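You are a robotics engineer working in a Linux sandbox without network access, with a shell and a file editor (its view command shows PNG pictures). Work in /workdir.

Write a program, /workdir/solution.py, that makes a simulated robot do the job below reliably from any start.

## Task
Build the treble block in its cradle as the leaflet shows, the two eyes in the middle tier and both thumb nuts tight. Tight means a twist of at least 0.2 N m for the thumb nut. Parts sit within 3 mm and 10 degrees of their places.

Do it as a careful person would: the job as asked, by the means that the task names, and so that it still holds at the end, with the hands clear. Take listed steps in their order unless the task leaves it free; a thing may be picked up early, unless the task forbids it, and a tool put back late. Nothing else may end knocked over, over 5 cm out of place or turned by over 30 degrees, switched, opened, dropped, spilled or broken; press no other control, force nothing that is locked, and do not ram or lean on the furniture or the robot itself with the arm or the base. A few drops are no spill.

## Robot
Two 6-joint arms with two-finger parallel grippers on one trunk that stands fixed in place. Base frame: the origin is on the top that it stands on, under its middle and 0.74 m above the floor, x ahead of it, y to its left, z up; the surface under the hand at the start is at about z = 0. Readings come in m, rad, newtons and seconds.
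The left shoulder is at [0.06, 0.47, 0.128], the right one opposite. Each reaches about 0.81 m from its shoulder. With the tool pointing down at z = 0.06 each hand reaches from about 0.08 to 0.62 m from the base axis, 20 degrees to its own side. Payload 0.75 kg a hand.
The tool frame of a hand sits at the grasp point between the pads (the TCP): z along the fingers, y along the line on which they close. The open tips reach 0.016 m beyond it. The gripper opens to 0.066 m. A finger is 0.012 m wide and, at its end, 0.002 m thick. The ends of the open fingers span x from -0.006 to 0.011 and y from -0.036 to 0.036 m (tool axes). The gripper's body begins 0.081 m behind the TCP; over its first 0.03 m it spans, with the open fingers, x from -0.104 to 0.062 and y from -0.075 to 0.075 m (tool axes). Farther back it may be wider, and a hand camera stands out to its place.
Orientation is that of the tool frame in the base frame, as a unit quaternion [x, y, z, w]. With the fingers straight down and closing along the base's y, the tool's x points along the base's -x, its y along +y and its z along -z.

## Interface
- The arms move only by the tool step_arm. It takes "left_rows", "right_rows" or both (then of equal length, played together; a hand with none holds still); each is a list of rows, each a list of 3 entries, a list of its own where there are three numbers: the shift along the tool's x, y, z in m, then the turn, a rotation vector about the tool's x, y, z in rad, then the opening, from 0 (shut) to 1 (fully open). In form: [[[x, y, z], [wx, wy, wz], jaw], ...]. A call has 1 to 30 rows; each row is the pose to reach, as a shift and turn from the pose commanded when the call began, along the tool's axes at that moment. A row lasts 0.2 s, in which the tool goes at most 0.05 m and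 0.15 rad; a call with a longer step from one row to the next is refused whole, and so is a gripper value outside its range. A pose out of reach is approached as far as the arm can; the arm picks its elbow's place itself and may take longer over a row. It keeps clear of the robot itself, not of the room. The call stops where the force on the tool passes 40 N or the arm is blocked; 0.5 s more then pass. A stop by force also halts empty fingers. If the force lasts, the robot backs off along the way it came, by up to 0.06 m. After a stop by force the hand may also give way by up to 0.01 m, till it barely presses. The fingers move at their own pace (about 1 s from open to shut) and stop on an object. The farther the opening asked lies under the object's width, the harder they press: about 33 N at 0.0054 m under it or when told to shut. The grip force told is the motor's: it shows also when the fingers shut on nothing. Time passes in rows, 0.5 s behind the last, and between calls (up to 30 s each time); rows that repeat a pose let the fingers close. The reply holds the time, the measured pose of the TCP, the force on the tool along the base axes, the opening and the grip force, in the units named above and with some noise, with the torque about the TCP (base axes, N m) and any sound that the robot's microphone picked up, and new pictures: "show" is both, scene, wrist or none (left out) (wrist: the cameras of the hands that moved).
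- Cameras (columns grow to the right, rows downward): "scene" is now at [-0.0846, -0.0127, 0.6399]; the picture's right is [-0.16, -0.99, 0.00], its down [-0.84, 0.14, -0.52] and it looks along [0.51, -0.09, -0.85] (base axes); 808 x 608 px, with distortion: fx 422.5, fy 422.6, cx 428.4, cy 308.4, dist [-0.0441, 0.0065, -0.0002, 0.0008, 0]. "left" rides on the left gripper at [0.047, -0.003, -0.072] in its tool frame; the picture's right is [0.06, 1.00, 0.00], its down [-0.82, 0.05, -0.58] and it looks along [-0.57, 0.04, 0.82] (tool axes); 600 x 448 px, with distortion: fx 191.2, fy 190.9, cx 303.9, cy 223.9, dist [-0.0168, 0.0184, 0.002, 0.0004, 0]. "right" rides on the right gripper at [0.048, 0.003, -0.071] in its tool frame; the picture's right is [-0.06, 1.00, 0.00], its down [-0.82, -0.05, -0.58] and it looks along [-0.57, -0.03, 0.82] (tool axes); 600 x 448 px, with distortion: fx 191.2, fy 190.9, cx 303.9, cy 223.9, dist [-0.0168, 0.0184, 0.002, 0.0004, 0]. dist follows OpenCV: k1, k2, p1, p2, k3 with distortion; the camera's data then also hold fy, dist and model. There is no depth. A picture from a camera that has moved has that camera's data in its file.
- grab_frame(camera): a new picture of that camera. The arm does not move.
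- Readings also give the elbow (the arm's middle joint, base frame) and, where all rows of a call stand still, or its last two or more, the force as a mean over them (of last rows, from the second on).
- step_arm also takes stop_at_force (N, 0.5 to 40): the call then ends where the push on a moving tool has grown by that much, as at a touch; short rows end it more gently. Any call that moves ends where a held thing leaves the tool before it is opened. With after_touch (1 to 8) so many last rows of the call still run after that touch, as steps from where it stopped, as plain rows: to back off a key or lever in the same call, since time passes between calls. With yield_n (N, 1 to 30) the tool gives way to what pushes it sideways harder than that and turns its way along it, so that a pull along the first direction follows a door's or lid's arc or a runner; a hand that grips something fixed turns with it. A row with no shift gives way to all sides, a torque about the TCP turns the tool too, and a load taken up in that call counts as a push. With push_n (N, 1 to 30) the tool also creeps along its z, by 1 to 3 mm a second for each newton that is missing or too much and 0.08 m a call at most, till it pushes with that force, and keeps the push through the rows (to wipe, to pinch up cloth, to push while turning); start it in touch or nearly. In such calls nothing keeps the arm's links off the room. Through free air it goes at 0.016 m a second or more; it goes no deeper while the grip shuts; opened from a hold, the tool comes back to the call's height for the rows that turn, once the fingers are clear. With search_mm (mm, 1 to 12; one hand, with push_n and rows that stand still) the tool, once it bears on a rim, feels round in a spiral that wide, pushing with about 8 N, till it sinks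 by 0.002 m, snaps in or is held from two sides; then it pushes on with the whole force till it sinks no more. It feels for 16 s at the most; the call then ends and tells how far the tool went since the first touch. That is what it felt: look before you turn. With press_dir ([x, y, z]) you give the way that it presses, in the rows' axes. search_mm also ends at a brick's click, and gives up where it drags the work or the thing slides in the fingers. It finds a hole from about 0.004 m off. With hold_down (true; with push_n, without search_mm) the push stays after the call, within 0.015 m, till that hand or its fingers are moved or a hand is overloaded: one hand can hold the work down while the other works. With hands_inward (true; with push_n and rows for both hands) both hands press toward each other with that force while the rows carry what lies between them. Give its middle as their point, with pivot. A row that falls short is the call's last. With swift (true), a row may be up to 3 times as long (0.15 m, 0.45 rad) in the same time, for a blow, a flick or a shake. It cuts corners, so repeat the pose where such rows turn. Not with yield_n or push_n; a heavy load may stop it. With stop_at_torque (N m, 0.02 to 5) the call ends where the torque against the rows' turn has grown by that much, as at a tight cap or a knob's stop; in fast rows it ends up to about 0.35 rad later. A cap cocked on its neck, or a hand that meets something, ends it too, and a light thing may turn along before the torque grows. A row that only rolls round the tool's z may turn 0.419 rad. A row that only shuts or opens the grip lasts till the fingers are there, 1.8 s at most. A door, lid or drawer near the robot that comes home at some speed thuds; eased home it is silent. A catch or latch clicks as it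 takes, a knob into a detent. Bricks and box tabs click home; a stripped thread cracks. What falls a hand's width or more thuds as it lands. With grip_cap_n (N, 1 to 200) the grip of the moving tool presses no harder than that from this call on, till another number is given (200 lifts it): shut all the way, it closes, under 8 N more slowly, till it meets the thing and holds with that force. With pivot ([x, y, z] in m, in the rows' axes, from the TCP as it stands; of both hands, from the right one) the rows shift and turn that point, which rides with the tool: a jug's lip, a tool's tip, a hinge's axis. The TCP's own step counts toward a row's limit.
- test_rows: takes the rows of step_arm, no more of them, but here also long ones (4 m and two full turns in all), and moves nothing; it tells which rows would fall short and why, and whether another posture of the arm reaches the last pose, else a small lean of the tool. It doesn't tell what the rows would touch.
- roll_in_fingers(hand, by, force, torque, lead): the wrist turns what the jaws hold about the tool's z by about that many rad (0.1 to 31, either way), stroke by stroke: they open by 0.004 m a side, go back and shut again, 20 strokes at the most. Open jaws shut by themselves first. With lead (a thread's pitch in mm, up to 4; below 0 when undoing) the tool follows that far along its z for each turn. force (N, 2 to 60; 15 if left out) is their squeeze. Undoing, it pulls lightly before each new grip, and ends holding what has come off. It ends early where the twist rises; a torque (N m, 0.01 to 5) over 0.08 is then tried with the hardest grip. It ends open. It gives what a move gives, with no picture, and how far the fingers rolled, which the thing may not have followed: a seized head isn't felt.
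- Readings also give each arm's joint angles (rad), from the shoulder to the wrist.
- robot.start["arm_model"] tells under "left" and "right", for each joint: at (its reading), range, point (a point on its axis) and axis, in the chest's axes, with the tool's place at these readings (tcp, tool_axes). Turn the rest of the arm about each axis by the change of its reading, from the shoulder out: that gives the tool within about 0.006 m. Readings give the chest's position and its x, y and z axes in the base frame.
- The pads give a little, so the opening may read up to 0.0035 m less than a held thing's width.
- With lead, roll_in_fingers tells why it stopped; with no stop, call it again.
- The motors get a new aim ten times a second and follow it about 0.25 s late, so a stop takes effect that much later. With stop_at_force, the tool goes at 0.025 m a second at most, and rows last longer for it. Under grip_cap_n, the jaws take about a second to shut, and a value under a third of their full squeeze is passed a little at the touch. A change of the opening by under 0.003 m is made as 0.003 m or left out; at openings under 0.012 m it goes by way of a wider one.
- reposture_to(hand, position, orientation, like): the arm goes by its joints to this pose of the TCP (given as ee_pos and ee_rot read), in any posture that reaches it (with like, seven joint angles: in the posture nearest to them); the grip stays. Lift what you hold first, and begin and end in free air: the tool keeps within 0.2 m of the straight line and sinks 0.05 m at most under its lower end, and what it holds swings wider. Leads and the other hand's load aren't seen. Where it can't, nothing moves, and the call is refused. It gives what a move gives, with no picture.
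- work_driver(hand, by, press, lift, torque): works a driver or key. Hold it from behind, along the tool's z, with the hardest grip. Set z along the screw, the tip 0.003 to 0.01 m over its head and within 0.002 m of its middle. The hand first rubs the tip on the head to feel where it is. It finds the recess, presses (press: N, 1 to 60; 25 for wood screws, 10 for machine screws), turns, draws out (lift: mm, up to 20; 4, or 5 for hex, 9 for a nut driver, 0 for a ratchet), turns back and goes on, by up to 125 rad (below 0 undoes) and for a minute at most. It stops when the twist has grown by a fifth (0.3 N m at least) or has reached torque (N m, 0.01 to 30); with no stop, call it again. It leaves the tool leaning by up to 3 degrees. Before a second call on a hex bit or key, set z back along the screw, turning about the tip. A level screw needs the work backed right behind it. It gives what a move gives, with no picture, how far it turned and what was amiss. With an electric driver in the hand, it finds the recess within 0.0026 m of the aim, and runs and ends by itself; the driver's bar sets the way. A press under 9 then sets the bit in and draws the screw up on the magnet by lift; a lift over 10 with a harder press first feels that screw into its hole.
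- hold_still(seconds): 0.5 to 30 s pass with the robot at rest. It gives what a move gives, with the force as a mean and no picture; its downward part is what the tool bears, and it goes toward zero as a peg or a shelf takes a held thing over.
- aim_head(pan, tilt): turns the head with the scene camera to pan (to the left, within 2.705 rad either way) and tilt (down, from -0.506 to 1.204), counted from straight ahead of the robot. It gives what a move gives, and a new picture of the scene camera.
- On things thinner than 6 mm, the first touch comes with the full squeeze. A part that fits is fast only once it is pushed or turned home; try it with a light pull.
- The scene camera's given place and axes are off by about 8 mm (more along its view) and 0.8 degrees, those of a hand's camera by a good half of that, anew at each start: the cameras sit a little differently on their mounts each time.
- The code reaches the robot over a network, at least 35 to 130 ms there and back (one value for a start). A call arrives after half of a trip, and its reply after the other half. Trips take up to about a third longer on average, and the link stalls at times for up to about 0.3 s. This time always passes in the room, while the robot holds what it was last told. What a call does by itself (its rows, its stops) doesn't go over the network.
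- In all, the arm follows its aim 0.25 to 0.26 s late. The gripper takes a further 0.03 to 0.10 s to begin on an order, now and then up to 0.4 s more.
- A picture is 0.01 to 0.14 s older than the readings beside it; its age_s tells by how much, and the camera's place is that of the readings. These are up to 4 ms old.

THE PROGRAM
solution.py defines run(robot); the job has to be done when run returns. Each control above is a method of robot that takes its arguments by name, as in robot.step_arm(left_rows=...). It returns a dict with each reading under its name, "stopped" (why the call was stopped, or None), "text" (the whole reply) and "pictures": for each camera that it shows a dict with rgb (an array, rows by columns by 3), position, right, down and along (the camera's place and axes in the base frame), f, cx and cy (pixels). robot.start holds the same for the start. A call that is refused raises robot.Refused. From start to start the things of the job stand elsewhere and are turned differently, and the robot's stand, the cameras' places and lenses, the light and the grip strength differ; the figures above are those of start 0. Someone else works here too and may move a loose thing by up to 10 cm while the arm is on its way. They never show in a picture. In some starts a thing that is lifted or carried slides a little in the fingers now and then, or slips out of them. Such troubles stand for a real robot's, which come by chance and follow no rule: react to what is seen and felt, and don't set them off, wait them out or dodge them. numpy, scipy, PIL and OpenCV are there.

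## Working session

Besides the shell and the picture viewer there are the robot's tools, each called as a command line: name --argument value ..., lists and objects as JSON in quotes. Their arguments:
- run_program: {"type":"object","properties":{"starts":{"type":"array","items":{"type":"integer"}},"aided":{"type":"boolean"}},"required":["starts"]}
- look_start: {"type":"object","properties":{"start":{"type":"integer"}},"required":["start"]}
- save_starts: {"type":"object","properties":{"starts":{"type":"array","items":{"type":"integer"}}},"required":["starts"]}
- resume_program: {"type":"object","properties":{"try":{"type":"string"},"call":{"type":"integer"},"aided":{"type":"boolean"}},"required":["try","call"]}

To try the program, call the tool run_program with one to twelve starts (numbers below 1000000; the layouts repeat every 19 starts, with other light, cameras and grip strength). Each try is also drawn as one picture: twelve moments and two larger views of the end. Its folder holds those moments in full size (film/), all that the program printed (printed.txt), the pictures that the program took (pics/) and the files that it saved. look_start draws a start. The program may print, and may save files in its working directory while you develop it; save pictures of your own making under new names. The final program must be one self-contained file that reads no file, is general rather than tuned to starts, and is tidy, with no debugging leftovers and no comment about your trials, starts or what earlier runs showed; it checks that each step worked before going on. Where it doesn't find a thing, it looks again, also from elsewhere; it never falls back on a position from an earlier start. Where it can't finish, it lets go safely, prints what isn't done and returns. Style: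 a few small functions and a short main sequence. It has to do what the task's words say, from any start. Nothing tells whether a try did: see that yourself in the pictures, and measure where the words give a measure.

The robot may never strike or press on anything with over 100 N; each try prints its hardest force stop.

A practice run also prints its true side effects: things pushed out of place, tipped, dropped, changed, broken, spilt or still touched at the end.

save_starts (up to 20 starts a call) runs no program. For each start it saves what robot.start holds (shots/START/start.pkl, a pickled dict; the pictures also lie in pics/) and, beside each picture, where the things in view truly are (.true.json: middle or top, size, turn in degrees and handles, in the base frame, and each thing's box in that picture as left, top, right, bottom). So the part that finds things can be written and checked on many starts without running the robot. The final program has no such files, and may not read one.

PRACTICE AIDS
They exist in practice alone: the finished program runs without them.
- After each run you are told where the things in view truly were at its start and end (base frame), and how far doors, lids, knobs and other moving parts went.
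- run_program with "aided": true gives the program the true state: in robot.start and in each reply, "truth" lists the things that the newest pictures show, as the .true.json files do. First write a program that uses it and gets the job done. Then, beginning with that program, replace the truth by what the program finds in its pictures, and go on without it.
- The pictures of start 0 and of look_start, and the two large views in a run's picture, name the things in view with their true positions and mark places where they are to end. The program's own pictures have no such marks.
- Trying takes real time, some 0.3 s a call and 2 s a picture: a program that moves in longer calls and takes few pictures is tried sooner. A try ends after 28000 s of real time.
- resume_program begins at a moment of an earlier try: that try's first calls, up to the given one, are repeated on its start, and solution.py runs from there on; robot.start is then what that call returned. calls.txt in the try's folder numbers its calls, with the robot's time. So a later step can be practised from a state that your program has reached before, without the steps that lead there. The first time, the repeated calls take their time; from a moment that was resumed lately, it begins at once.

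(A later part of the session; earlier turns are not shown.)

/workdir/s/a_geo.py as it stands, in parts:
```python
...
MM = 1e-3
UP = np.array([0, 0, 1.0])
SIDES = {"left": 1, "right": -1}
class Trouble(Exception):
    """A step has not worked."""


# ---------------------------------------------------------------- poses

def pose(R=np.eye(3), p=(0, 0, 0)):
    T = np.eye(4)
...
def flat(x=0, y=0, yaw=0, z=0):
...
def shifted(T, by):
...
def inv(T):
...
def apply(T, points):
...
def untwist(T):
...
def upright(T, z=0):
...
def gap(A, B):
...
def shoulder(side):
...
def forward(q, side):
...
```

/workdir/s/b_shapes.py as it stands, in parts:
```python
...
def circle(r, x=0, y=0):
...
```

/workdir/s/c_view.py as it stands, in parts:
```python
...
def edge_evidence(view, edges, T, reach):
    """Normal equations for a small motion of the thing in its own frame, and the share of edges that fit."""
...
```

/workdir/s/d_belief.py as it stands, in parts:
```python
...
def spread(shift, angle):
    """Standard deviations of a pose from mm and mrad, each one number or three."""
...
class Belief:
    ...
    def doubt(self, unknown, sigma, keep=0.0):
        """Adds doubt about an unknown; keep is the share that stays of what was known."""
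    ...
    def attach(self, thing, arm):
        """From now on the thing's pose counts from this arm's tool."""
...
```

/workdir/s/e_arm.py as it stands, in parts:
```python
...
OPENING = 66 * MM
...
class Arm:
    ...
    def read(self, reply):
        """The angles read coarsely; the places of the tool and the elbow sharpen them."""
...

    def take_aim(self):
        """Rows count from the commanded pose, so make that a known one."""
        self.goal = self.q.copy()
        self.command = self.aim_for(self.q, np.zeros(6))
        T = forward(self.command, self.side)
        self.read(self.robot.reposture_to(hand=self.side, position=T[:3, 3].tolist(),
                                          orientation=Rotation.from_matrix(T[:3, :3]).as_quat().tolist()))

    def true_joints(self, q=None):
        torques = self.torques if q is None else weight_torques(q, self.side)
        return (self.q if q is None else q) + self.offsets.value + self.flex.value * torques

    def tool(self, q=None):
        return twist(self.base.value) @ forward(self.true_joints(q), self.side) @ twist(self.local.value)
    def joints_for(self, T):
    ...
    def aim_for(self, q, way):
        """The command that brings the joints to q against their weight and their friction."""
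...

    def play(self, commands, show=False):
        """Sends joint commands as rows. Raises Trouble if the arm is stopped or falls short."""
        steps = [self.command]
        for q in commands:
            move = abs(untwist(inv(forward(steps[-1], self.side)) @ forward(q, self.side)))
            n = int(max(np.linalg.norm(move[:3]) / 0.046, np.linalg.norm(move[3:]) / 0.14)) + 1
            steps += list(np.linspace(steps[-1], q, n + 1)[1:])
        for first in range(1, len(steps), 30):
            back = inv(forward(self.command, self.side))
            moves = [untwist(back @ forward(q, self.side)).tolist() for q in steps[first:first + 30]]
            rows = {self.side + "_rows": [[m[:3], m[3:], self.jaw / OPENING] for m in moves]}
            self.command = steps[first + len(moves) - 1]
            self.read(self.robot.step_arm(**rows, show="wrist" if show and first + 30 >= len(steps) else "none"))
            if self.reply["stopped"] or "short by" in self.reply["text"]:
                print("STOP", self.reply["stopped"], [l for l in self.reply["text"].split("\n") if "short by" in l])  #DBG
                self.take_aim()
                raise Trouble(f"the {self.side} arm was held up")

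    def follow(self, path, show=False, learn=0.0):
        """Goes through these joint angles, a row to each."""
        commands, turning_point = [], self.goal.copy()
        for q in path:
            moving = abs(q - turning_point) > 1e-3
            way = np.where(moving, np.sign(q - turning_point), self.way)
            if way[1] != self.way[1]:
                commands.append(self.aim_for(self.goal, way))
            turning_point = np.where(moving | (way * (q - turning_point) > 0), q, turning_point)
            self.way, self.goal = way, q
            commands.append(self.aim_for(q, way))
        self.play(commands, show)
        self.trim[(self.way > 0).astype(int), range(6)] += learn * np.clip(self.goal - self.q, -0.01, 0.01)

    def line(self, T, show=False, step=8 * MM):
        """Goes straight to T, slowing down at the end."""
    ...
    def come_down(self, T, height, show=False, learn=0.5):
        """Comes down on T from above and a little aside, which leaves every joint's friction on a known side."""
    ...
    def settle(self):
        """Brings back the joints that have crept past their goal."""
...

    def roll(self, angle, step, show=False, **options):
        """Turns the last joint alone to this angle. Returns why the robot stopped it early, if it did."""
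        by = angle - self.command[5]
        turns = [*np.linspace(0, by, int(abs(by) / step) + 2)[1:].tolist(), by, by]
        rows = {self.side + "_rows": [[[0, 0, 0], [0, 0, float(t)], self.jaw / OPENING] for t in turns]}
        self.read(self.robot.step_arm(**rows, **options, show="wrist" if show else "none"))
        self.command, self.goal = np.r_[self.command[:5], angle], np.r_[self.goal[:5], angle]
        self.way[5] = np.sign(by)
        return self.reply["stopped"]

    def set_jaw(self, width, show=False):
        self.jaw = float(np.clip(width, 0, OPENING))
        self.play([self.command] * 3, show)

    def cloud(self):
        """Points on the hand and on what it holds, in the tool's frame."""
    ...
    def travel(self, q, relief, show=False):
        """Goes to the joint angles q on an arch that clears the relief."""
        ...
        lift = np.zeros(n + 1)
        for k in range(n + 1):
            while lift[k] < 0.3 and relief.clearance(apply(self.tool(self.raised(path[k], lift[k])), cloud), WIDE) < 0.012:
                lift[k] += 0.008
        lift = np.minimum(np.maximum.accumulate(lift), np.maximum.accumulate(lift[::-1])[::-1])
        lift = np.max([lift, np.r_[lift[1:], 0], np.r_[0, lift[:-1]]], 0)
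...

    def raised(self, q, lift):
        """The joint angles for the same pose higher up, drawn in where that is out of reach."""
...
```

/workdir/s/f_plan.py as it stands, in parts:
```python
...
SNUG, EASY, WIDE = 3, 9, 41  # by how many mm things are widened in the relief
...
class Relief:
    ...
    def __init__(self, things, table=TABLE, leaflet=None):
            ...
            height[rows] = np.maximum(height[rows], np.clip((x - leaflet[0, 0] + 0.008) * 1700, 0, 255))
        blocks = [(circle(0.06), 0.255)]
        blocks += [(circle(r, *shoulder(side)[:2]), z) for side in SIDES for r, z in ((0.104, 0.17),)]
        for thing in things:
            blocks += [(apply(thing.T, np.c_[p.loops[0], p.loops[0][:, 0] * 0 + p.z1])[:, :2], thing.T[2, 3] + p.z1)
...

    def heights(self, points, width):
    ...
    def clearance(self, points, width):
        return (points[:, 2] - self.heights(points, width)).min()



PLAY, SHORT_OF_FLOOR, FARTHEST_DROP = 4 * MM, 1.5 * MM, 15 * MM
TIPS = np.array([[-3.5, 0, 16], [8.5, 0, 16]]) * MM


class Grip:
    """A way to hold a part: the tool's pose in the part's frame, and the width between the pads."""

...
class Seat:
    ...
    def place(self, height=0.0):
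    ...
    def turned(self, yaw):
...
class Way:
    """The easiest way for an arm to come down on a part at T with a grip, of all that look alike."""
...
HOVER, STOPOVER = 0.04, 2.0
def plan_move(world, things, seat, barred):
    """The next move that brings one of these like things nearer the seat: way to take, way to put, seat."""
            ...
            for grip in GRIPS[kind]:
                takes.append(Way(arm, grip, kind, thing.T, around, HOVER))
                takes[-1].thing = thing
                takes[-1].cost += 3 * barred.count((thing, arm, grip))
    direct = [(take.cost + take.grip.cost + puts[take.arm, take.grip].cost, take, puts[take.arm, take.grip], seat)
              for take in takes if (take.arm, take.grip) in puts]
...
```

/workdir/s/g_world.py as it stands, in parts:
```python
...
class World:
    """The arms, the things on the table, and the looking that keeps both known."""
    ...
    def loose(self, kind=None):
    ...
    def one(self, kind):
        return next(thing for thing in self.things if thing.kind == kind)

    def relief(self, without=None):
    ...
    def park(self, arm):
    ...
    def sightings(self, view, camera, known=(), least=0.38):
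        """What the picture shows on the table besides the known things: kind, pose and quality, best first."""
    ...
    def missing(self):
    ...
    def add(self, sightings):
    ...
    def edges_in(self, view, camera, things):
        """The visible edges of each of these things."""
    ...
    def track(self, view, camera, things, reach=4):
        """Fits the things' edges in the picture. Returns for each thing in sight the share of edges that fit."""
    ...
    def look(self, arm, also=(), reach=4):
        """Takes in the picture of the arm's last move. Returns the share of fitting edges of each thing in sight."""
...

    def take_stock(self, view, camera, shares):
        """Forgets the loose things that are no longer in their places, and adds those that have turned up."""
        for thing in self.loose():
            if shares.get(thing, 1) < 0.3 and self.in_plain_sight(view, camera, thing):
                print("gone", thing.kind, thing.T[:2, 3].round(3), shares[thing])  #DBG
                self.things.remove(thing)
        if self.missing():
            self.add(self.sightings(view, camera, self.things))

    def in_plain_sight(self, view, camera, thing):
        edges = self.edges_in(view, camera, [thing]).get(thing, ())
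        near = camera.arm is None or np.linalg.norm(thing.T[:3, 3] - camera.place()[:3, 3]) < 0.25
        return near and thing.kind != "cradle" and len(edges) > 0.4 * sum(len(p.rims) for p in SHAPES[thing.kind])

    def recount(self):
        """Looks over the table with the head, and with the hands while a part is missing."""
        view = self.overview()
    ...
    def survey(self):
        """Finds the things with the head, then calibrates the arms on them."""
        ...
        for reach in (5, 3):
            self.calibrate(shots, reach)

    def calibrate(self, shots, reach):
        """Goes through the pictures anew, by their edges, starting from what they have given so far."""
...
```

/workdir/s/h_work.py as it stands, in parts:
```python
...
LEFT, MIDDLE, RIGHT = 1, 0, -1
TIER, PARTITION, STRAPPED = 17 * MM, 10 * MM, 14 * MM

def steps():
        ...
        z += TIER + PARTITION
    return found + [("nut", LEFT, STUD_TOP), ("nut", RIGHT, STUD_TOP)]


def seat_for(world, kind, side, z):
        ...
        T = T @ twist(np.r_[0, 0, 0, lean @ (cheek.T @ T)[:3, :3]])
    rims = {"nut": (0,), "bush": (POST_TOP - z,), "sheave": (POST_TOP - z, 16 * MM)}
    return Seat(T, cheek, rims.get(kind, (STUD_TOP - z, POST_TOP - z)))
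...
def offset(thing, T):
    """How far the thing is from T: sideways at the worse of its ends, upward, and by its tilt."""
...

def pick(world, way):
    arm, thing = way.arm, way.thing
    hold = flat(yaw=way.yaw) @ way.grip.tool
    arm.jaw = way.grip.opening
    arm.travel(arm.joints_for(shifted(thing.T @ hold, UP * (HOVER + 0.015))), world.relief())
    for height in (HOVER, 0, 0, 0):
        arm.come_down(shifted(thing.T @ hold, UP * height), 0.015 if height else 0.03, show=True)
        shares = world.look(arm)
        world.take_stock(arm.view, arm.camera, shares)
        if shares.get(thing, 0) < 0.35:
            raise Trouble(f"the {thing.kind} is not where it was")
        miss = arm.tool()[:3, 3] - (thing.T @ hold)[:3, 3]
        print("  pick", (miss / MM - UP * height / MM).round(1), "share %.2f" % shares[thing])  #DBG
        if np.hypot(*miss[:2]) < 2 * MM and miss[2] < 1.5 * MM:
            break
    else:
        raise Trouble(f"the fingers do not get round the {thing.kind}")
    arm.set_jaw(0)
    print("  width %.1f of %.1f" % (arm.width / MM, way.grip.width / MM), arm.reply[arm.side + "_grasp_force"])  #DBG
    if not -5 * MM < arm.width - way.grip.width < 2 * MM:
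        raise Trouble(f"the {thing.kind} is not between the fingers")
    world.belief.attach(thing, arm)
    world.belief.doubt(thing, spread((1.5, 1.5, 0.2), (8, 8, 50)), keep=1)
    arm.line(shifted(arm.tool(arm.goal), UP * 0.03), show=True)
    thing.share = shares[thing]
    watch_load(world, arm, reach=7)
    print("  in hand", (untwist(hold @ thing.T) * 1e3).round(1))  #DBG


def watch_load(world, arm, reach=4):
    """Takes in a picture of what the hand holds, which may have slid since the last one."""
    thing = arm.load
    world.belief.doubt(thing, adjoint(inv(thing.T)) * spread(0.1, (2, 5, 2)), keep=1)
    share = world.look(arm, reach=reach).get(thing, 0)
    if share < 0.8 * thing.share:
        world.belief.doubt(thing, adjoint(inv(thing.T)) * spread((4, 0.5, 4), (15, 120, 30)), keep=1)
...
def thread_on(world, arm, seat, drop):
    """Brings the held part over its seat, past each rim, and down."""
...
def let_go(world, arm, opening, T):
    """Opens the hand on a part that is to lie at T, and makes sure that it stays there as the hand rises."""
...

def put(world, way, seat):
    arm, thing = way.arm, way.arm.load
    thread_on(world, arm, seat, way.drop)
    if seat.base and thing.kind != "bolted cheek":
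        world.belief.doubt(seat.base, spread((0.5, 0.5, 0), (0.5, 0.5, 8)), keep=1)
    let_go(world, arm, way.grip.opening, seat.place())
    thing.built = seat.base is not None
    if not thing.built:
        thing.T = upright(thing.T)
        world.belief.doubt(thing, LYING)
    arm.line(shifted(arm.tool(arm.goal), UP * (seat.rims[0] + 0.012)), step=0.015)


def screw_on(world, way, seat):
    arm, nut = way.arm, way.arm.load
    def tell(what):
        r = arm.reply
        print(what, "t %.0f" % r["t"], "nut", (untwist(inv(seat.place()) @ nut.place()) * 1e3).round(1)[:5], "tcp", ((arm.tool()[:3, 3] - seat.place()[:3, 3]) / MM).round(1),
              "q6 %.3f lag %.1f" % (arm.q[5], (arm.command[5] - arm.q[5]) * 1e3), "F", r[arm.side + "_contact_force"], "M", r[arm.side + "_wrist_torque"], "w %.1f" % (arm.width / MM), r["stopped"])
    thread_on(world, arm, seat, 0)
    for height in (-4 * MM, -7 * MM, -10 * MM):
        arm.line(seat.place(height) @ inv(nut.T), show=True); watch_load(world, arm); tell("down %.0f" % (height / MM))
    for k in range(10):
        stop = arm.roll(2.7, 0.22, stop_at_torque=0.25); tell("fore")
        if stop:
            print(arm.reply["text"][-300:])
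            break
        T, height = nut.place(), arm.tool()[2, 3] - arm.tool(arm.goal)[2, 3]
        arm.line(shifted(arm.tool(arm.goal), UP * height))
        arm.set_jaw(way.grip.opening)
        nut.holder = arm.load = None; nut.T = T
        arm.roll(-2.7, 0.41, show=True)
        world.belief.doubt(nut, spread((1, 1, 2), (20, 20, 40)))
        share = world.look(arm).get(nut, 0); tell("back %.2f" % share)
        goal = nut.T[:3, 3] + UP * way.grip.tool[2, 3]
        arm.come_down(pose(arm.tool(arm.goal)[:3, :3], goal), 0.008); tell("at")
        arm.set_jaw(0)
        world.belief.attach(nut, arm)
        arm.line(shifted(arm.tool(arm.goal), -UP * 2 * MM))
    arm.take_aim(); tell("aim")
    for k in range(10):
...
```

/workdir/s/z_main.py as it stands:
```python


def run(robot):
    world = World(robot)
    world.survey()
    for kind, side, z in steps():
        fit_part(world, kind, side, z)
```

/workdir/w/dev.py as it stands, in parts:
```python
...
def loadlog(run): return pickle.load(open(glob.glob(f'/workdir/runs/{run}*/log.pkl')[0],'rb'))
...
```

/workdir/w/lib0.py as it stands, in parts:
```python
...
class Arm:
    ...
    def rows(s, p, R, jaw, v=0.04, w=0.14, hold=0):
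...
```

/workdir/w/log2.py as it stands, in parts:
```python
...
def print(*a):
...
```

```bash
cd /workdir && cp -r s /tmp/s_bak1 && python3 - <<'P'
def sub(f,a,b):
    s=open(f).read(); assert s.count(a)==1,(f,a,s.count(a)); open(f,'w').write(s.replace(a,b))
def between(f,a,b,new):
    s=open(f).read(); i=s.index(a); j=s.index(b,i) if b else len(s); open(f,'w').write(s[:i]+new+s[j:])
sub('s/a_geo.py','''    """A step has not worked."""
''','''    """A step has not worked."""


class Stopped(Trouble):
    """The robot has cut a move short."""
''')
between('s/e_arm.py','    def take_aim','    def true_joints','''    def take_aim(self):
        """Rows count from the commanded pose, so make that a known one."""
        self.goal = self.q.copy()
        self.command = self.aim_for(self.q, np.zeros(6))
        T = forward(self.command, self.side)
        try:
            self.read(self.robot.reposture_to(hand=self.side, position=T[:3, 3].tolist(),
                                              orientation=Rotation.from_matrix(T[:3, :3]).as_quat().tolist()))
        except self.robot.Refused as why:
            print("refused", why)  #DBG
            self.command = self.q.copy()

''')
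between('s/e_arm.py','    def play','    def follow','''    def play(self, commands, show=False, **options):
        """Sends joint commands as rows. Raises Stopped if the arm is stopped or falls short."""
        steps = [self.command]
        for q in commands:
            move = untwist(inv(forward(steps[-1], self.side)) @ forward(q, self.side))
            n = max(np.linalg.norm(move[:3]) / 0.046, np.linalg.norm(move[3:]) / 0.14)
            if (q[:5] == steps[-1][:5]).all():
                n = abs(q[5] - steps[-1][5]) / 0.41
            steps += list(np.linspace(steps[-1], q, int(n) + 2)[1:])
        for first in range(1, len(steps), 30):
            back = inv(forward(self.command, self.side))
            moves = [untwist(back @ forward(q, self.side)).round(7).tolist() for q in steps[first:first + 30]]
            options[self.side + "_rows"] = [[m[:3], m[3:], self.jaw / OPENING] for m in moves]
            self.command = steps[first + len(moves) - 1]
            self.read(self.robot.step_arm(**options, show="wrist" if show and first + 30 >= len(steps) else "none"))
            if self.reply["stopped"] or "short by" in self.reply["text"]:
                why = self.reply["stopped"] or "out of reach"
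                print("  STOP", why, [l for l in self.reply["text"].split("\\n") if "short by" in l], self.reply[self.side + "_wrist_torque"], self.width)  #DBG
                self.take_aim()
                raise Stopped(f"the {self.side} arm was held up: {why}")

''')
between('s/e_arm.py','    def roll','    def set_jaw','''    def roll(self, angle, sink=0.0, show=False, **options):
        """Waits for the fingers, sinks by the shoulder alone, and turns the last joint to this angle."""
        commands = [self.command]
        if sink:
            self.goal, self.way[1] = self.goal + [0, sink / gap(self.tool(), pose(p=shoulder(self.side))), 0, 0, 0, 0], 1
            commands.append(np.r_[self.aim_for(self.goal, self.way)[:5], self.command[5]])
        self.way[5], self.goal = np.sign(angle - self.goal[5]), np.r_[self.goal[:5], angle]
        self.play(commands + [np.r_[commands[-1][:5], angle]] * 2, show, **options)

''')
sub('s/e_arm.py','''            while lift[k] < 0.3 and relief.clearance(apply(self.tool(self.raised(path[k], lift[k])), cloud), WIDE) < 0.012:
                lift[k] += 0.008
''','''            while lift[k] < 0.3 and not relief.passes(apply(self.tool(self.raised(path[k], lift[k])), cloud)):
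                lift[k] += 0.008
''')
sub('s/f_plan.py','''        return (points[:, 2] - self.heights(points, width)).min()



''','''        return (points[:, 2] - self.heights(points, width)).min()

    def passes(self, points):
        """Whether the points are well clear, also of a low part that has been moved unseen."""
        return self.clearance(points, WIDE) > 0.012 and points[:, 2].min() > 0.024


# ---------------------------------------------------------------- choosing grips

''')
sub('s/f_plan.py','''        blocks = [(circle(0.06), 0.255)]
        blocks += [(circle(r, *shoulder(side)[:2]), z) for side in SIDES for r, z in ((0.104, 0.17),)]
''','''        blocks = [(circle(0.06), 0.255)] + [(circle(0.104, *shoulder(side)[:2]), 0.17) for side in SIDES]
''')
sub('s/f_plan.py','''                takes.append(Way(arm, grip, kind, thing.T, around, HOVER))
                takes[-1].thing = thing
                takes[-1].cost += 3 * barred.count((thing, arm, grip))
''','''                spare = SHAPES[kind][0].z1 - grip.cloud[:, 2].min() * 0 - apply(grip.tool, TIPS)[:, 2].min() - 4 * MM
                takes.append(Way(arm, grip, kind, thing.T, around, HOVER, max(0, spare)))
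                takes[-1].thing = thing
                takes[-1].cost += 1.5 * barred.count((arm, grip))
'''.replace(' - grip.cloud[:, 2].min() * 0',''))
between('s/g_world.py','    def take_stock','    def in_plain_sight','''    def take_stock(self, view, camera, shares):
        """Forgets the loose things that have left their places and adds those that turn up. Tells if any has."""
        before = list(self.things)
        for thing in self.loose():
            if shares.get(thing, 1) < 0.3 and self.in_plain_sight(view, camera, thing):
                print("gone", thing.kind, thing.T[:2, 3].round(3), shares[thing])  #DBG
                self.things.remove(thing)
        for kind, T, quality in self.sightings(view, camera, self.things):
            unseen = [t for t in self.loose(kind) if shares.get(t, 0) < 0.3 and 0.015 < gap(T, t.T) < 0.12]
            if unseen and quality > 1.3 and kind not in self.missing():
                print("moved", kind, unseen[0].T[:2, 3].round(3), "%.2f" % quality)  #DBG
                self.things.remove(unseen[0])
            self.add([(kind, T, quality)])
        return self.things != before

''')
sub('s/g_world.py','''            self.calibrate(shots, reach)
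''','''            self.calibrate(shots, reach)
        self.recount()
''')
sub('s/g_world.py','''        return next(thing for thing in self.things if thing.kind == kind)
''','''        if kind in self.missing():
            raise Trouble(f"the {kind} was not found")
        return next(thing for thing in self.things if thing.kind == kind)
''')
sub('s/h_work.py','''    return found + [("nut", LEFT, STUD_TOP), ("nut", RIGHT, STUD_TOP)]''','''    return found + [("nut", LEFT, THREAD_START), ("nut", RIGHT, THREAD_START)]''')
sub('s/h_work.py','''TIER, PARTITION, STRAPPED = 17 * MM, 10 * MM, 14 * MM''','''TIER, PARTITION, THREAD_START = 17 * MM, 10 * MM, 102 * MM''')
sub('s/h_work.py','''rims = {"nut": (0,),''','''rims = {"nut": (STUD_TOP - z,),''')
between('s/h_work.py','def pick','def watch_load','''def pick(world, way):
    """Takes the part and lifts it."""
    arm, thing = way.arm, way.thing
    hold = flat(yaw=way.yaw, z=way.drop) @ way.grip.tool
    arm.jaw = way.grip.opening
    arm.travel(arm.joints_for(shifted(thing.T @ hold, UP * (HOVER + 0.015))), world.relief())
    for height in (HOVER, 0, 0, 0, 0):
        arm.come_down(shifted(thing.T @ hold, UP * height), 0.015 if height else 0.03, show=True)
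        shares = world.look(arm)
        if shares.get(thing, 0) < 0.35:
            world.things.remove(thing)
            raise Trouble(f"the {thing.kind} is not where it was")
        if height and world.take_stock(arm.view, arm.camera, shares):
            raise Trouble("things have been moved")
        miss = arm.tool()[:3, 3] - (thing.T @ hold)[:3, 3]
        print("  pick", (miss / MM - UP * height / MM).round(1), "share %.2f" % shares[thing])  #DBG
        if np.hypot(*miss[:2]) < 2 * MM and miss[2] < 1.5 * MM:
            break
    else:
        raise Trouble(f"the fingers do not get round the {thing.kind}")
    way.origin = arm.tool()
    arm.set_jaw(0)
    print("  width %.1f of %.1f" % (arm.width / MM, way.grip.width / MM), arm.reply[arm.side + "_grasp_force"])  #DBG
    if not -5 * MM < arm.width - way.grip.width < 2 * MM:
        world.things.remove(thing)
        raise Trouble(f"the {thing.kind} is not between the fingers")
    world.belief.attach(thing, arm)
    world.belief.doubt(thing, spread((1.5, 1.5, 0.2), (8, 8, 50)), keep=1)
    arm.line(shifted(arm.tool(arm.goal), UP * 0.03), show=True)
    thing.share = shares[thing]
    watch_load(world, arm, reach=7)
    print("  in hand", (untwist(hold @ thing.T) * 1e3).round(1))  #DBG


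''')
between('s/h_work.py','def put(',None,'''def put(world, way, seat):
    arm, thing = way.arm, way.arm.load
    thread_on(world, arm, seat, way.drop)
    if seat.base and thing.kind != "bolted cheek":
        world.belief.doubt(seat.base, spread((0.5, 0.5, 0), (0.5, 0.5, 8)), keep=1)
    if seat.base and thing.kind == "nut":
        screw_on(world, way, seat)
    else:
        let_go(world, arm, way.grip.opening, seat.place())
    thing.built = seat.base is not None
    if not thing.built:
        thing.T = upright(thing.T)
        world.belief.doubt(thing, LYING)
    arm.line(shifted(arm.tool(arm.goal), UP * (seat.rims[0] + 0.012)), step=0.015)


# ---------------------------------------------------------------- the thumb nuts

STROKE, PITCH, TIGHT, WRIST_FRICTION = 2.7, MM, 0.2, 0.055


def grip_anew(world, way, nut):
    """Opens the fingers, turns the wrist back, and centres the hand on the nut again."""
    arm = way.arm
    arm.jaw = way.grip.opening
    arm.roll(-STROKE, show=True)
    world.belief.doubt(nut, spread((0.6, 0.6, 1), (5, 5, 0)), keep=1)
    share = world.look(arm).get(nut, 0)  #DBG
    world.look(arm) if 0 else 0  #DBG
    miss = arm.tool()[:3, 3] - nut.T[:3, 3] - UP * way.grip.tool[2, 3]
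    print("  regrip", (miss / MM).round(1), "share %.2f" % share, "z %.1f" % (nut.T[2, 3] / MM))  #DBG
    if np.hypot(*miss[:2]) > 1.5 * MM or abs(miss[2]) > 2.5 * MM:
        arm.come_down(pose(arm.tool(arm.goal)[:3, :3], arm.tool()[:3, 3] - miss), 0.006)
        arm.settle() if arm.way[1] < 0 else None
    arm.jaw = 0


def tighten(arm):
    """Turns on slowly, till the fingers slip. Returns the twist that they have put on the nut."""
    twists = []
    for _ in range(6):
        arm.roll(arm.goal[5] + 0.04)
        twists.append(-np.dot(arm.reply[arm.side + "_wrist_torque"], arm.tool()[:3, 2]) - WRIST_FRICTION)
        print("  twist %.2f lag %.0f w %.1f" % (twists[-1], (arm.command[5] - arm.q[5]) * 1e3, arm.width / MM), (arm.tool()[:3, 3] / MM).round(1), arm.reply[arm.side + "_grasp_force"])  #DBG
    return np.mean(sorted(twists)[-3:])


def screw_on(world, way, seat):
    """Runs the nut down its stud, stroke by stroke, and tightens it."""
    arm, nut = way.arm, way.arm.load
    nut.T = upright(nut.place(), nut.place()[2, 3])
    nut.holder = arm.load = None
    world.belief.doubt(nut, spread(1, (10, 10, 0)))
    resists = False
    for stroke in range(18):
        run = seat.place()[2, 3] - nut.T[2, 3]
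        if resists and run > 3 * MM and tighten(arm) > 1.1 * TIGHT:
            arm.set_jaw(way.grip.opening)
            print("tight after", stroke, "%.1f" % (run / MM))  #DBG
            return
        try:
            arm.roll(STROKE, sink=PITCH * (0.8 if run > 1.5 * MM else 2), stop_at_torque=0.15)
            resists = False
        except Stopped:
            resists = True
        print("  stroke", stroke, resists, "q %.2f lag %.0f w %.1f" % (arm.q[5], (arm.command[5] - arm.q[5]) * 1e3, arm.width / MM), arm.reply[arm.side + "_contact_force"], arm.reply[arm.side + "_wrist_torque"])  #DBG
        if arm.width < way.grip.width - 6 * MM:
            world.things.remove(nut)
            raise Trouble("the nut is not on its stud")
        grip_anew(world, way, nut)
    nut.built = True
    raise Trouble("the nut does not get tight")


# ---------------------------------------------------------------- after a mishap

def free_hand(world, way):
    """Lays what the hand still holds back where it was taken, opens the hand, and raises it."""
    arm, thing = way.arm, way.thing
    if arm.load:
        arm.set_jaw(0)
        if arm.width > 5 * MM:
            arm.travel(arm.joints_for(shifted(way.origin, UP * HOVER)), world.relief())
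            arm.come_down(shifted(way.origin, UP * 2 * MM), 0.02)
        thing.T = thing.place()
        thing.holder = arm.load = None
        world.things.remove(thing)
    arm.set_jaw(max(way.grip.opening, arm.width + PLAY))
    arm.travel(arm.raised(arm.goal, 0.03), world.relief(), show=True)


def find_on_posts(world, arm, thing, seat):
    """Looks for a part that has left the hand over its seat: it lies there, or has stuck on its way down."""
    def share_at(height):
        thing.T = seat.place(height)
        edges = world.edges_in(arm.view, arm.camera, [thing]).get(thing)
        return 0 if edges is None else edge_evidence(arm.view, edges, inv(arm.camera.place()) @ thing.T, 2)[2]

    world.things += [thing] * (thing not in world.things)
    thing.T = seat.place(max(np.arange(0, seat.rims[0] + 0.003, 0.002), key=share_at))
    world.belief.doubt(thing, spread((1, 1, 2), (40, 40, 40)))
    share = world.track(arm.view, arm.camera, [thing]).get(thing, 0)
    aside, high, tilt = offset(thing, seat.place())
    print("on posts?", thing.kind, "%.2f" % share, (untwist(inv(seat.place()) @ thing.T) * 1e3).round(1))  #DBG
    if share < 0.5:
        world.things.remove(thing)
    thing.built = share >= 0.5 and aside < 3 * MM and high < 2.5 * MM and tilt < 0.05 and thing.kind != "nut"


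def recover(world, way, seat):
    """Frees the hand and finds out where things are now."""
    arm, thing = way.arm, way.thing
    for attempt in range(3):
        try:
            free_hand(world, way)
            break
        except Stopped as trouble:
            print(trouble)
    else:
        raise Trouble(f"the {arm.side} hand does not get free")
    shares = world.look(arm)
    if gap(thing.T, seat.place()) < 0.02 and not thing.built:
        find_on_posts(world, arm, thing, seat)
    world.take_stock(arm.view, arm.camera, shares)
    if world.missing():
        world.recount()


def fit_part(world, kind, side, z):
    """Brings a part of this kind to its seat, by way of the table where one grip will not do."""
    in_work, barred = [], []
    for attempt in range(9):
        if not world.loose(kind):
            world.recount()
        things = [thing for thing in in_work if thing in world.loose()] or world.loose(kind)
        if not things:
            raise Trouble(f"no {kind} was found")
        seat = seat_for(world, kind, side, z)
        take, give, to = plan_move(world, things, seat, barred)
        in_work = [take.thing]
        try:
            for arm in world.arms:
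                if arm is not take.arm:
                    world.park(arm)
            pick(world, take)
            put(world, give, to.turned(give.yaw - take.yaw))
        except Trouble as trouble:
            if take.thing.built:
                raise
            print("Trying again, as", trouble)
            barred.append((take.arm, take.grip))
            recover(world, take, seat.turned(give.yaw - take.yaw))
        if take.thing.built:
            return
    raise Trouble(f"the {kind} cannot be got into its place")
''')
sub('s/h_work.py','''    share = world.look(arm).get(nut, 0)  #DBG
    world.look(arm) if 0 else 0  #DBG
''','''    share = world.look(arm).get(nut, 0)
''')
sub('s/h_work.py','''        arm.settle() if arm.way[1] < 0 else None
''','''        if arm.way[1] < 0:
            arm.settle()
''')
open('s/z_main.py','w').write('''

def leave(world):
    """Opens the hands and takes them clear."""
    for arm in world.arms:
        try:
            arm.load = None
            arm.set_jaw(arm.width + 2 * PLAY)
            world.park(arm)
        except Stopped as trouble:
            print(trouble)


def run(robot):
    world, to_do = World(robot), steps()
    try:
        world.survey()
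        while to_do:
            fit_part(world, *to_do[0])
            to_do.pop(0)
        print("The block is built and both nuts are tight.")
    except (Trouble, robot.Refused) as trouble:
        print(f"Stopped, as {trouble}. Not fitted:", ", ".join(step[0] for step in to_do))
    leave(world)
''')
P
./mk && python3 w/t20.py 16 2 8; grep -n "STRAPPED" s/*.py
```

```text
16 [ 0.389 -0.07 ] 2s bolte:l2.0/w12/-25 woode:l2.8/w28/-35 woode:r2.8/w54/5 bush:r1.9/w19/-25 sheav:r0.6/w52/-5 parti:r0.6/w58/-5 small:l1.7/w53/-15 large:l6.3/w54/-35/d2 bush:r0.9/w19/-5 sheav:r0.6/w52/-5 parti:r0.9/w58/-5 woode:l2.4/w28/-25 woode:r9.0/w54/-25 bush:r4.4/w19/-15 sheav:r0.7/w52/-5 strap:r0.7/w58/-5 nut:r1.4/w25/-0 nut:r4.1/w25/-0
2 [0.39 0.03] 3s bolte:l0.7/w12/-5 woode:l2.8/w54/5 woode:l2.9/w28/-35 bush:r2.8/w19/-15/d4 sheav:l0.8/w52/5 parti:r1.4/w58/-15 small:l1.0/w53/-15 large:l4.2/w54/15/d1 bush:r1.2/w19/-15 sheav:r1.1/w52/-15 parti:r1.6/w58/-15 woode:l0.7/w28/-5 woode:l2.4/w28/-15 bush:r2.3/w19/-25 sheav:r1.6/w52/15 strap:l0.8/w58/5 nut*:r3.1/w25/-0 nut:l0.6/w25/-0 nut:r1.3/w25/-0
8 [0.392 0.031] 3s bolte:l0.7/w12/-5 woode:l2.9/w54/5 woode:l4.2/w28/-35 bush:l2.8/w19/-15/d4 sheav:r2.8/w52/-15/d4 parti:l0.8/w58/5 small:l1.2/w53/-15 large:l3.0/w54/-15 bush:r1.5/w19/-15 sheav:r1.3/w52/-15 parti:r1.7/w58/-15 woode:l1.1/w28/5 woode:l3.8/w54/-25 bush:r1.6/w19/15 sheav:r1.3/w52/-15 strap:l0.9/w58/5 nut*:r3.1/w25/-0 nut:l0.6/w25/-0 nut:r0.9/w25/-0
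```

```bash
cd /workdir && python3 - <<'P'
def sub(f,a,b):
    s=open(f).read(); assert s.count(a)==1,(f,a,s.count(a)); open(f,'w').write(s.replace(a,b))
def between(f,a,b,new):
    s=open(f).read(); i=s.index(a); j=s.index(b,i) if b else len(s); open(f,'w').write(s[:i]+new+s[j:])
between('s/h_work.py','    resists = False\n    for stroke','        if arm.width < way.grip.width - 6','''    twist = 0
    for stroke in range(18):
        run = seat.place()[2, 3] - nut.T[2, 3]
        if twist > TIGHT / 2 and run > 3 * MM:
            twist = tighten(arm)
            if twist > 1.1 * TIGHT:
                print("tight after", stroke, "%.1f %.2f" % (run / MM, twist))  #DBG
                return arm.set_jaw(way.grip.opening)
        else:
            twist = run_down(arm, PITCH * (0.8 if run > 1.5 * MM else 2))
        print("  stroke", stroke, "%.2f" % twist, "q %.2f lag %.0f w %.1f" % (arm.q[5], (arm.command[5] - arm.q[5]) * 1e3, arm.width / MM), arm.reply[arm.side + "_contact_force"], arm.reply[arm.side + "_wrist_torque"])  #DBG
''')
sub('s/h_work.py','''def tighten(arm):''','''def run_down(arm, sink):
    """One stroke of the wrist. Returns the twist that has ended it early, or 0."""
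    try:
        arm.roll(STROKE, sink, stop_at_torque=0.75 * TIGHT)
    except Stopped:
        return 0.75 * TIGHT
    return 0


def tighten(arm):''')
s=open('s/h_work.py').read()
a=s.index('def screw_on'); b=s.index('# ---------------------------------------------------------------- after a mishap')
s=s[:a]+s[a:b].replace('twist','torque')+s[b:]
open('s/h_work.py','w').write(s)
sub('s/h_work.py','''        find_on_posts(world, arm, thing, seat)
''','''        find_on_posts(world, arm, thing, seat)
        shares.pop(thing, None)
''')
P
./mk from 023 16
```

```text
023_start12 call 361
```

resume_program --try "023_start12" --call 361

```text
start 12: the program ran to its end; ended at 1774 s after 149 calls; force stops 0; side effects: none; picture: runs/026_start12/film.png
truly, at the start (base frame, m): bolted cheek middle [0.411, 0.312, 0.054], turned -59.0 degrees; wooden spacer middle [0.382, 0.135, 0.009], turned 63.0 degrees; wooden spacer middle [0.46, 0.127, 0.009], turned -17.0 degrees; sheave bush middle [0.123, -0.33, 0.008], turned 162.0 degrees; block sheave middle [0.424, -0.203, 0.008], turned 44.0 degrees; block partition middle [0.148, -0.051, 0.005], turned -136.0 degrees; large eye spacer middle [0.255, 0.265, 0.009], turned -91.0 degrees; small eye spacer middle [0.211, 0.483, 0.009], turned -100.0 degrees; sheave bush middle [0.258, -0.257, 0.008], turned -106.0 degrees; block sheave middle [0.447, -0.056, 0.008], turned 67.0 degrees; block partition middle [0.48, -0.305, 0.005], turned -158.0 degrees; wooden spacer middle [0.162, 0.059, 0.009], turned 71.0 degrees; wooden spacer middle [0.101, 0.314, 0.009], turned -4.0 degrees; sheave bush middle [0.381, 0.047, 0.008], turned 140.0 degrees; block sheave middle [0.269, -0.098, 0.008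], turned 109.0 degrees; strapped cheek middle [0.175, 0.165, 0.007], turned 16.0 degrees
truly, at the end (base frame, m): bolted cheek middle [0.292, 0.142, 0.04], turned 125.0 degrees; wooden spacer middle [0.303, 0.091, 0.051], turned -55.0 degrees; wooden spacer middle [0.248, 0.17, 0.035], turned 125.0 degrees; block sheave middle [0.32, 0.16, 0.033], turned -55.0 degrees; block partition middle [0.308, 0.153, 0.036], turned 125.0 degrees; large eye spacer middle [0.259, 0.201, 0.028], turned 125.0 degrees; small eye spacer middle [0.332, 0.096, 0.049], turned -55.0 degrees; block sheave middle [0.275, 0.131, 0.042], turned -58.0 degrees; block partition middle [0.286, 0.138, 0.041], turned 125.0 degrees; wooden spacer middle [0.347, 0.12, 0.043], turned -55.0 degrees; wooden spacer middle [0.292, 0.199, 0.026], turned 125.0 degrees; block sheave middle [0.298, 0.146, 0.037], turned -50.0 degrees; strapped cheek middle [0.262, 0.122, 0.045], turned 125.0 degrees; thumb nut middle [0.158, 0.0, 0.007], turned 14.0 degrees; thumb nut middle [0.277, 0.078, 0.055], turned -60.0 degrees
[408 L19] Trying again, as the nut is not on its stud
[410 L20] on posts? nut 0.83 [ 0.9 -0.4 -4.  -0.6  2.  -0.3]
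[418 L26] slid? nut 0.79 0.49 [   2.     0.1    0.9    0.3 -160.1    0.1]
[419 L28] slid? nut 0.74 0.56 [  0.6  -0.1   2.5  -3.4 -62.3   0.3]
[431 L38] Trying again, as the nut is not on its stud
[433 L39] on posts? nut 0.35 [-0.1 -0.   6.  -0.  -0.  -0.3]
[433 L39] add nut [0.314 0.229] 1.10
[436 L40] Trying again, as the nut is not where it was
[444 L44] add nut [0.377 0.08 ] 1.25
[506 L76] Stopped, as the nut cannot be got into its place. Not fitted: nut, nut
real 1075 cpu 29
```

```bash
cd /workdir && sed -n 14,50p runs/026_start12/detail.txt | cut -c1-200; python3 - <<'P'
import sys; sys.path.insert(0,'w')
from dev import *
lg=loadlog('026')
for i in range(28,50):
    n,kw,r,_=lg[i]; print(i+361,n,len(kw.get('left_rows',[])),r['t'],r['left_gripper_width'],r['left_grasp_force'],r['left_ee_pos'],r['left_joint angles'][-1],r['stopped'])
P
```

```text
[384 L8]   width 24.8 of 25.2 33.2
[385 L9]   in hand [ 0.2  0.1 -0.  -3.8  2.3  1.8]
[387 L11]   line 11 [-0.9 -0.3 -1.3 -1.2  2.   1.8] 0.77
[388 L12]   line 11 [-0.2 -0.  -0.2  2.6  0.9  1. ] 0.82
[389 L12]   lower 0 [-0.4 -0.5  1.6 -3.4 -3.4  0.3] [ 1.5 -2.8  6.5]
[390 L12]   stroke 0 0.00 q 2.70 lag 2 w 24.8 [-1.4, -0.4, 7.3] [0.01, -0.06, 0.03]
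[391 L13]   regrip [-1.1 -0.3 -4.6] share 0.70 z 115.3
[393 L13]   stroke 1 0.00 q 2.69 lag 10 w 24.6 [-3.4, 6.2, 0.6] [-0.04, -0.18, 0.06]
[394 L14]   regrip [-1.1  0.2 -4.3] share 0.68 z 114.5
[396 L14]   stroke 2 0.00 q 2.69 lag 7 w 23.9 [2.0, -1.9, 3.8] [0.24, -0.06, 0.05]
[397 L15]   regrip [-1.3 -0.5 -2.5] share 0.82 z 113.2
[398 L15]   stroke 3 0.00 q 2.69 lag 12 w 24.4 [-5.2, 10.2, -0.3] [-0.18, -0.04, 0.07]
[399 L16]   regrip [-0.3 -0.6 -2.8] share 0.75 z 112.2
[401 L16]   stroke 4 0.00 q 2.69 lag 9 w 24.4 [-5.3, 7.8, -0.9] [-0.11, -0.3, 0.02]
[402 L17]   regrip [-0.4  0.  -0.9] share 0.73 z 111.1
[403 L17]   stroke 5 0.00 q 2.69 lag 12 w 24.6 [-3.9, 8.0, -0.4] [-0.33, -0.29, 0.09]
[404 L18]   regrip [-0.9 -0.  -0.6] share 0.79 z 110.3
[405 L18]   stroke 6 0.00 q 2.69 lag 5 w 23.9 [-8.6, 13.2, 0.4] [-0.3, -0.42, 0.01]
[406 L19]   regrip [-0.5 -0.5 -0.4] share 0.81 z 109.6
[407 L19]   STOP stopped in row 16 (left hand): the held thing left the tool; the commanded pose is now the measured one [] [0.15, 0.04, -0.01] 0.0
[408 L19]   stroke 7 0.15 q 2.37 lag 1 w 0.0 [-3.1, 5.2, -6.0] [-0.15, -0.23, -0.02]
[408 L19] Trying again, as the nut is not on its stud
[410 L20] on posts? nut 0.83 [ 0.9 -0.4 -4.  -0.6  2.  -0.3]
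[410 L20] plan nut 2.9 left direct w 25 lean -0 drop 0 take 1.7 put 1.1 [0.29 0.08]
[412 L21]   pick [-0.6 -0.5 -0.5] share 0.78
[413 L22]   pick [-0.9  0.7  5.2] share 0.79
[414 L23]   pick [-0.5 -0.2  2.8] share 0.72
[415 L24]   pick [-0.4 -0.9  2.1] share 0.76
[416 L25]   pick [0.4 0.3 0.3] share 0.79
[417 L25]   width 24.6 of 25.2 33.0
[418 L26] slid? nut 0.79 0.49 [   2.     0.1    0.9    0.3 -160.1    0.1]
[418 L27]   in hand [   0.1   -0.4   -1.  -155.    41.1    0.9]
[419 L28] slid? nut 0.74 0.56 [  0.6  -0.1   2.5  -3.4 -62.3   0.3]
[420 L30]   line 11 [ 6.3 -1.8  4.5 -9.7 -2.2  4.3] 0.59
[421 L31]   line 11 [  5.2  -2.8   4.6 -16.3  -2.6   6.6] 0.54
[422 L32]   line 11 [-8.8  2.7 -7.9  7.9  9.3 -7.8] 0.58
[423 L33]   line 11 [-7.2  3.9 -5.3 16.5  7.5 -9.8] 0.51
389 step_arm 6 1365.8 0.0248 33.0 [0.2928, 0.0796, 0.1355] 0.026 None
390 step_arm 10 1368.8 0.0248 32.6 [0.293, 0.0806, 0.1338] -2.698 None
391 step_arm 16 1373.6 0.0328 0.0 [0.2921, 0.0796, 0.13] 2.697 None
392 step_arm 14 1377.1 0.0328 0.1 [0.2934, 0.0804, 0.1304] 2.702 None
393 step_arm 17 1384.7 0.0246 33.5 [0.293, 0.0802, 0.13] -2.69 None
394 step_arm 16 1388.7 0.0328 0.1 [0.2923, 0.0804, 0.1294] 2.691 None
395 step_arm 14 1392.3 0.0328 0.2 [0.2938, 0.0806, 0.1306] 2.695 None
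396 step_arm 17 1398.0 0.0239 33.1 [0.2932, 0.0803, 0.1301] -2.693 None
397 step_arm 16 1403.0 0.033 0.1 [0.292, 0.0797, 0.1299] 2.691 None
398 step_arm 17 1407.7 0.0244 32.7 [0.2932, 0.0798, 0.1289] -2.688 None
399 step_arm 16 1412.5 0.0333 0.1 [0.2928, 0.0796, 0.1287] 2.698 None
400 step_arm 14 1416.0 0.0333 0.0 [0.2925, 0.0795, 0.1301] 2.698 None
401 step_arm 17 1420.2 0.0244 33.0 [0.2935, 0.0797, 0.1297] -2.691 None
402 step_arm 16 1425.0 0.0335 0.1 [0.2923, 0.0804, 0.1294] 2.693 None
403 step_arm 17 1429.3 0.0246 33.2 [0.2932, 0.0802, 0.1288] -2.688 None
404 step_arm 16 1434.2 0.0328 0.0 [0.2923, 0.0804, 0.1288] 2.697 None
405 step_arm 17 1438.5 0.0239 32.9 [0.2934, 0.0805, 0.1284] -2.695 None
406 step_arm 16 1443.3 0.033 0.1 [0.2929, 0.0802, 0.1284] 2.697 None
407 step_arm 17 1448.9 0.0 25.8 [0.2969, 0.08, 0.1309] -2.372 stopped in row 16 (left hand): the held thing left the tool; the commanded pose is now the measured one
408 reposture_to 0 1449.7 0.0 25.8 [0.297, 0.0796, 0.1313] -2.372 None
409 step_arm 3 1451.7 0.033 0.2 [0.2993, 0.0799, 0.131] -2.372 None
410 step_arm 8 1453.9 0.033 0.0 [0.2976, 0.0794, 0.1586] -2.375 None
```

```bash
cd /workdir; python3 w/lk.py 026 | cut -c1-130 | sed -n 10,45p; python3 w/lk.py 023 | grep -o "bolB:[0-9.]*" | cut -c6- | tr '\n' ' '
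```

```text
9 24 l [160  -1  46] cra:0.98 bolB:1.00 nutH:0.84
10 25 l [232  92 168] cra:0.90 bolB:0.88 nutH:0.84
11 26 l [291  76 144] cra:0.98 bolB:0.96 nutH:0.77
12 27 l [291  76 145] cra:0.97 bolB:0.97 nutH:0.82
13 30 l [291  77 131] cra:0.92 bolB:0.43
14 33 l [291  77 130] cra:0.85 bolB:0.38
15 36 l [291  77 131] cra:0.94 bolB:0.45
16 38 l [291  77 129] cra:0.91 bolB:0.48
17 41 l [291  77 130] cra:0.98 bolB:0.50
18 43 l [291  77 130] cra:0.86 bolB:0.52
19 45 l [291  77 129] cra:0.85 bolB:0.57
20 49 l [296  76 159] cra:0.96 bolB:0.56
21 51 l [291  76 169] cra:0.98 bolB:0.82
22 52 l [291  77 135] cra:0.98 bolB:0.83
23 53 l [291  76 132] cra:0.99 bolB:0.79
24 54 l [291  76 131] cra:0.98 bolB:0.81
25 55 l [292  77 130] cra:0.97 bolB:0.81
26 57 l [291  76 153] cra:0.78 bolB:0.30 nutH:0.49
27 57 l [291  76 153] cra:0.79 bolB:0.31 nutH:0.74
28 58 l [236  91 158] cra:0.43 bolB:0.00 nutH:0.56
29 58 l [236  91 158] cra:0.41 bolB:0.00 nutH:0.63
30 59 l [298  75 153] cra:0.48 nutH:0.59
31 60 l [298  74 153] cra:0.49 nutH:0.54
32 61 l [285  68 141] cra:0.42 bolB:0.51 nutH:0.58
33 62 l [285  70 143] cra:0.42 bolB:0.30 nutH:0.51
34 63 l [289  69 144] cra:0.45 nutH:0.63
35 64 l [291  71 144] cra:0.45 nutH:0.53
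36 65 l [291  71 143] cra:0.44 nutH:0.56
37 66 l [291  72 144] cra:0.42 nutH:0.56
38 67 l [293  71 148] cra:0.46 nutH:0.58
39 72 l [300  78 162] cra:0.65 bolB:0.00
40 75 l [317 231  66] nut:0.00
41 77 l [315 230  88] 
42 81 l [521 427 191] 
43 82 l [359 425 169] 
44 83 l [287 316 210] 
0.80 0.82 0.82 0.73 0.81 0.85 0.76 0.86 0.85 0.84 0.87 0.54 0.55 0.88 0.88 0.83 0.85 0.87 0.85 0.87 0.82 0.86 0.83 0.80 0.79 0.92 0.00 0.90 0.84 0.83 0.80 0.58 0.68 0.71 0.88 0.90 0.81 0.77 0.98 0.98 0.75 0.72 0.77 0.79 0.82 0.79 0.66 0.79 0.84 0.53 0.51 0.54 0.54 0.19 0.81 0.56 0.67 0.93 0.87 0.90 0.92 0.88 0.91 0.90 0.88 0.83 0.72 0.74 0.76 0.63 0.75 0.82 0.73 0.69 0.83 0.74 0.68 0.85 0.72 0.64 0.68 0.82 0.84 0.93 0.82 0.77 0.65 0.76 0.81 0.74 0.55 0.76 0.71 0.78 0.89 0.69 
```

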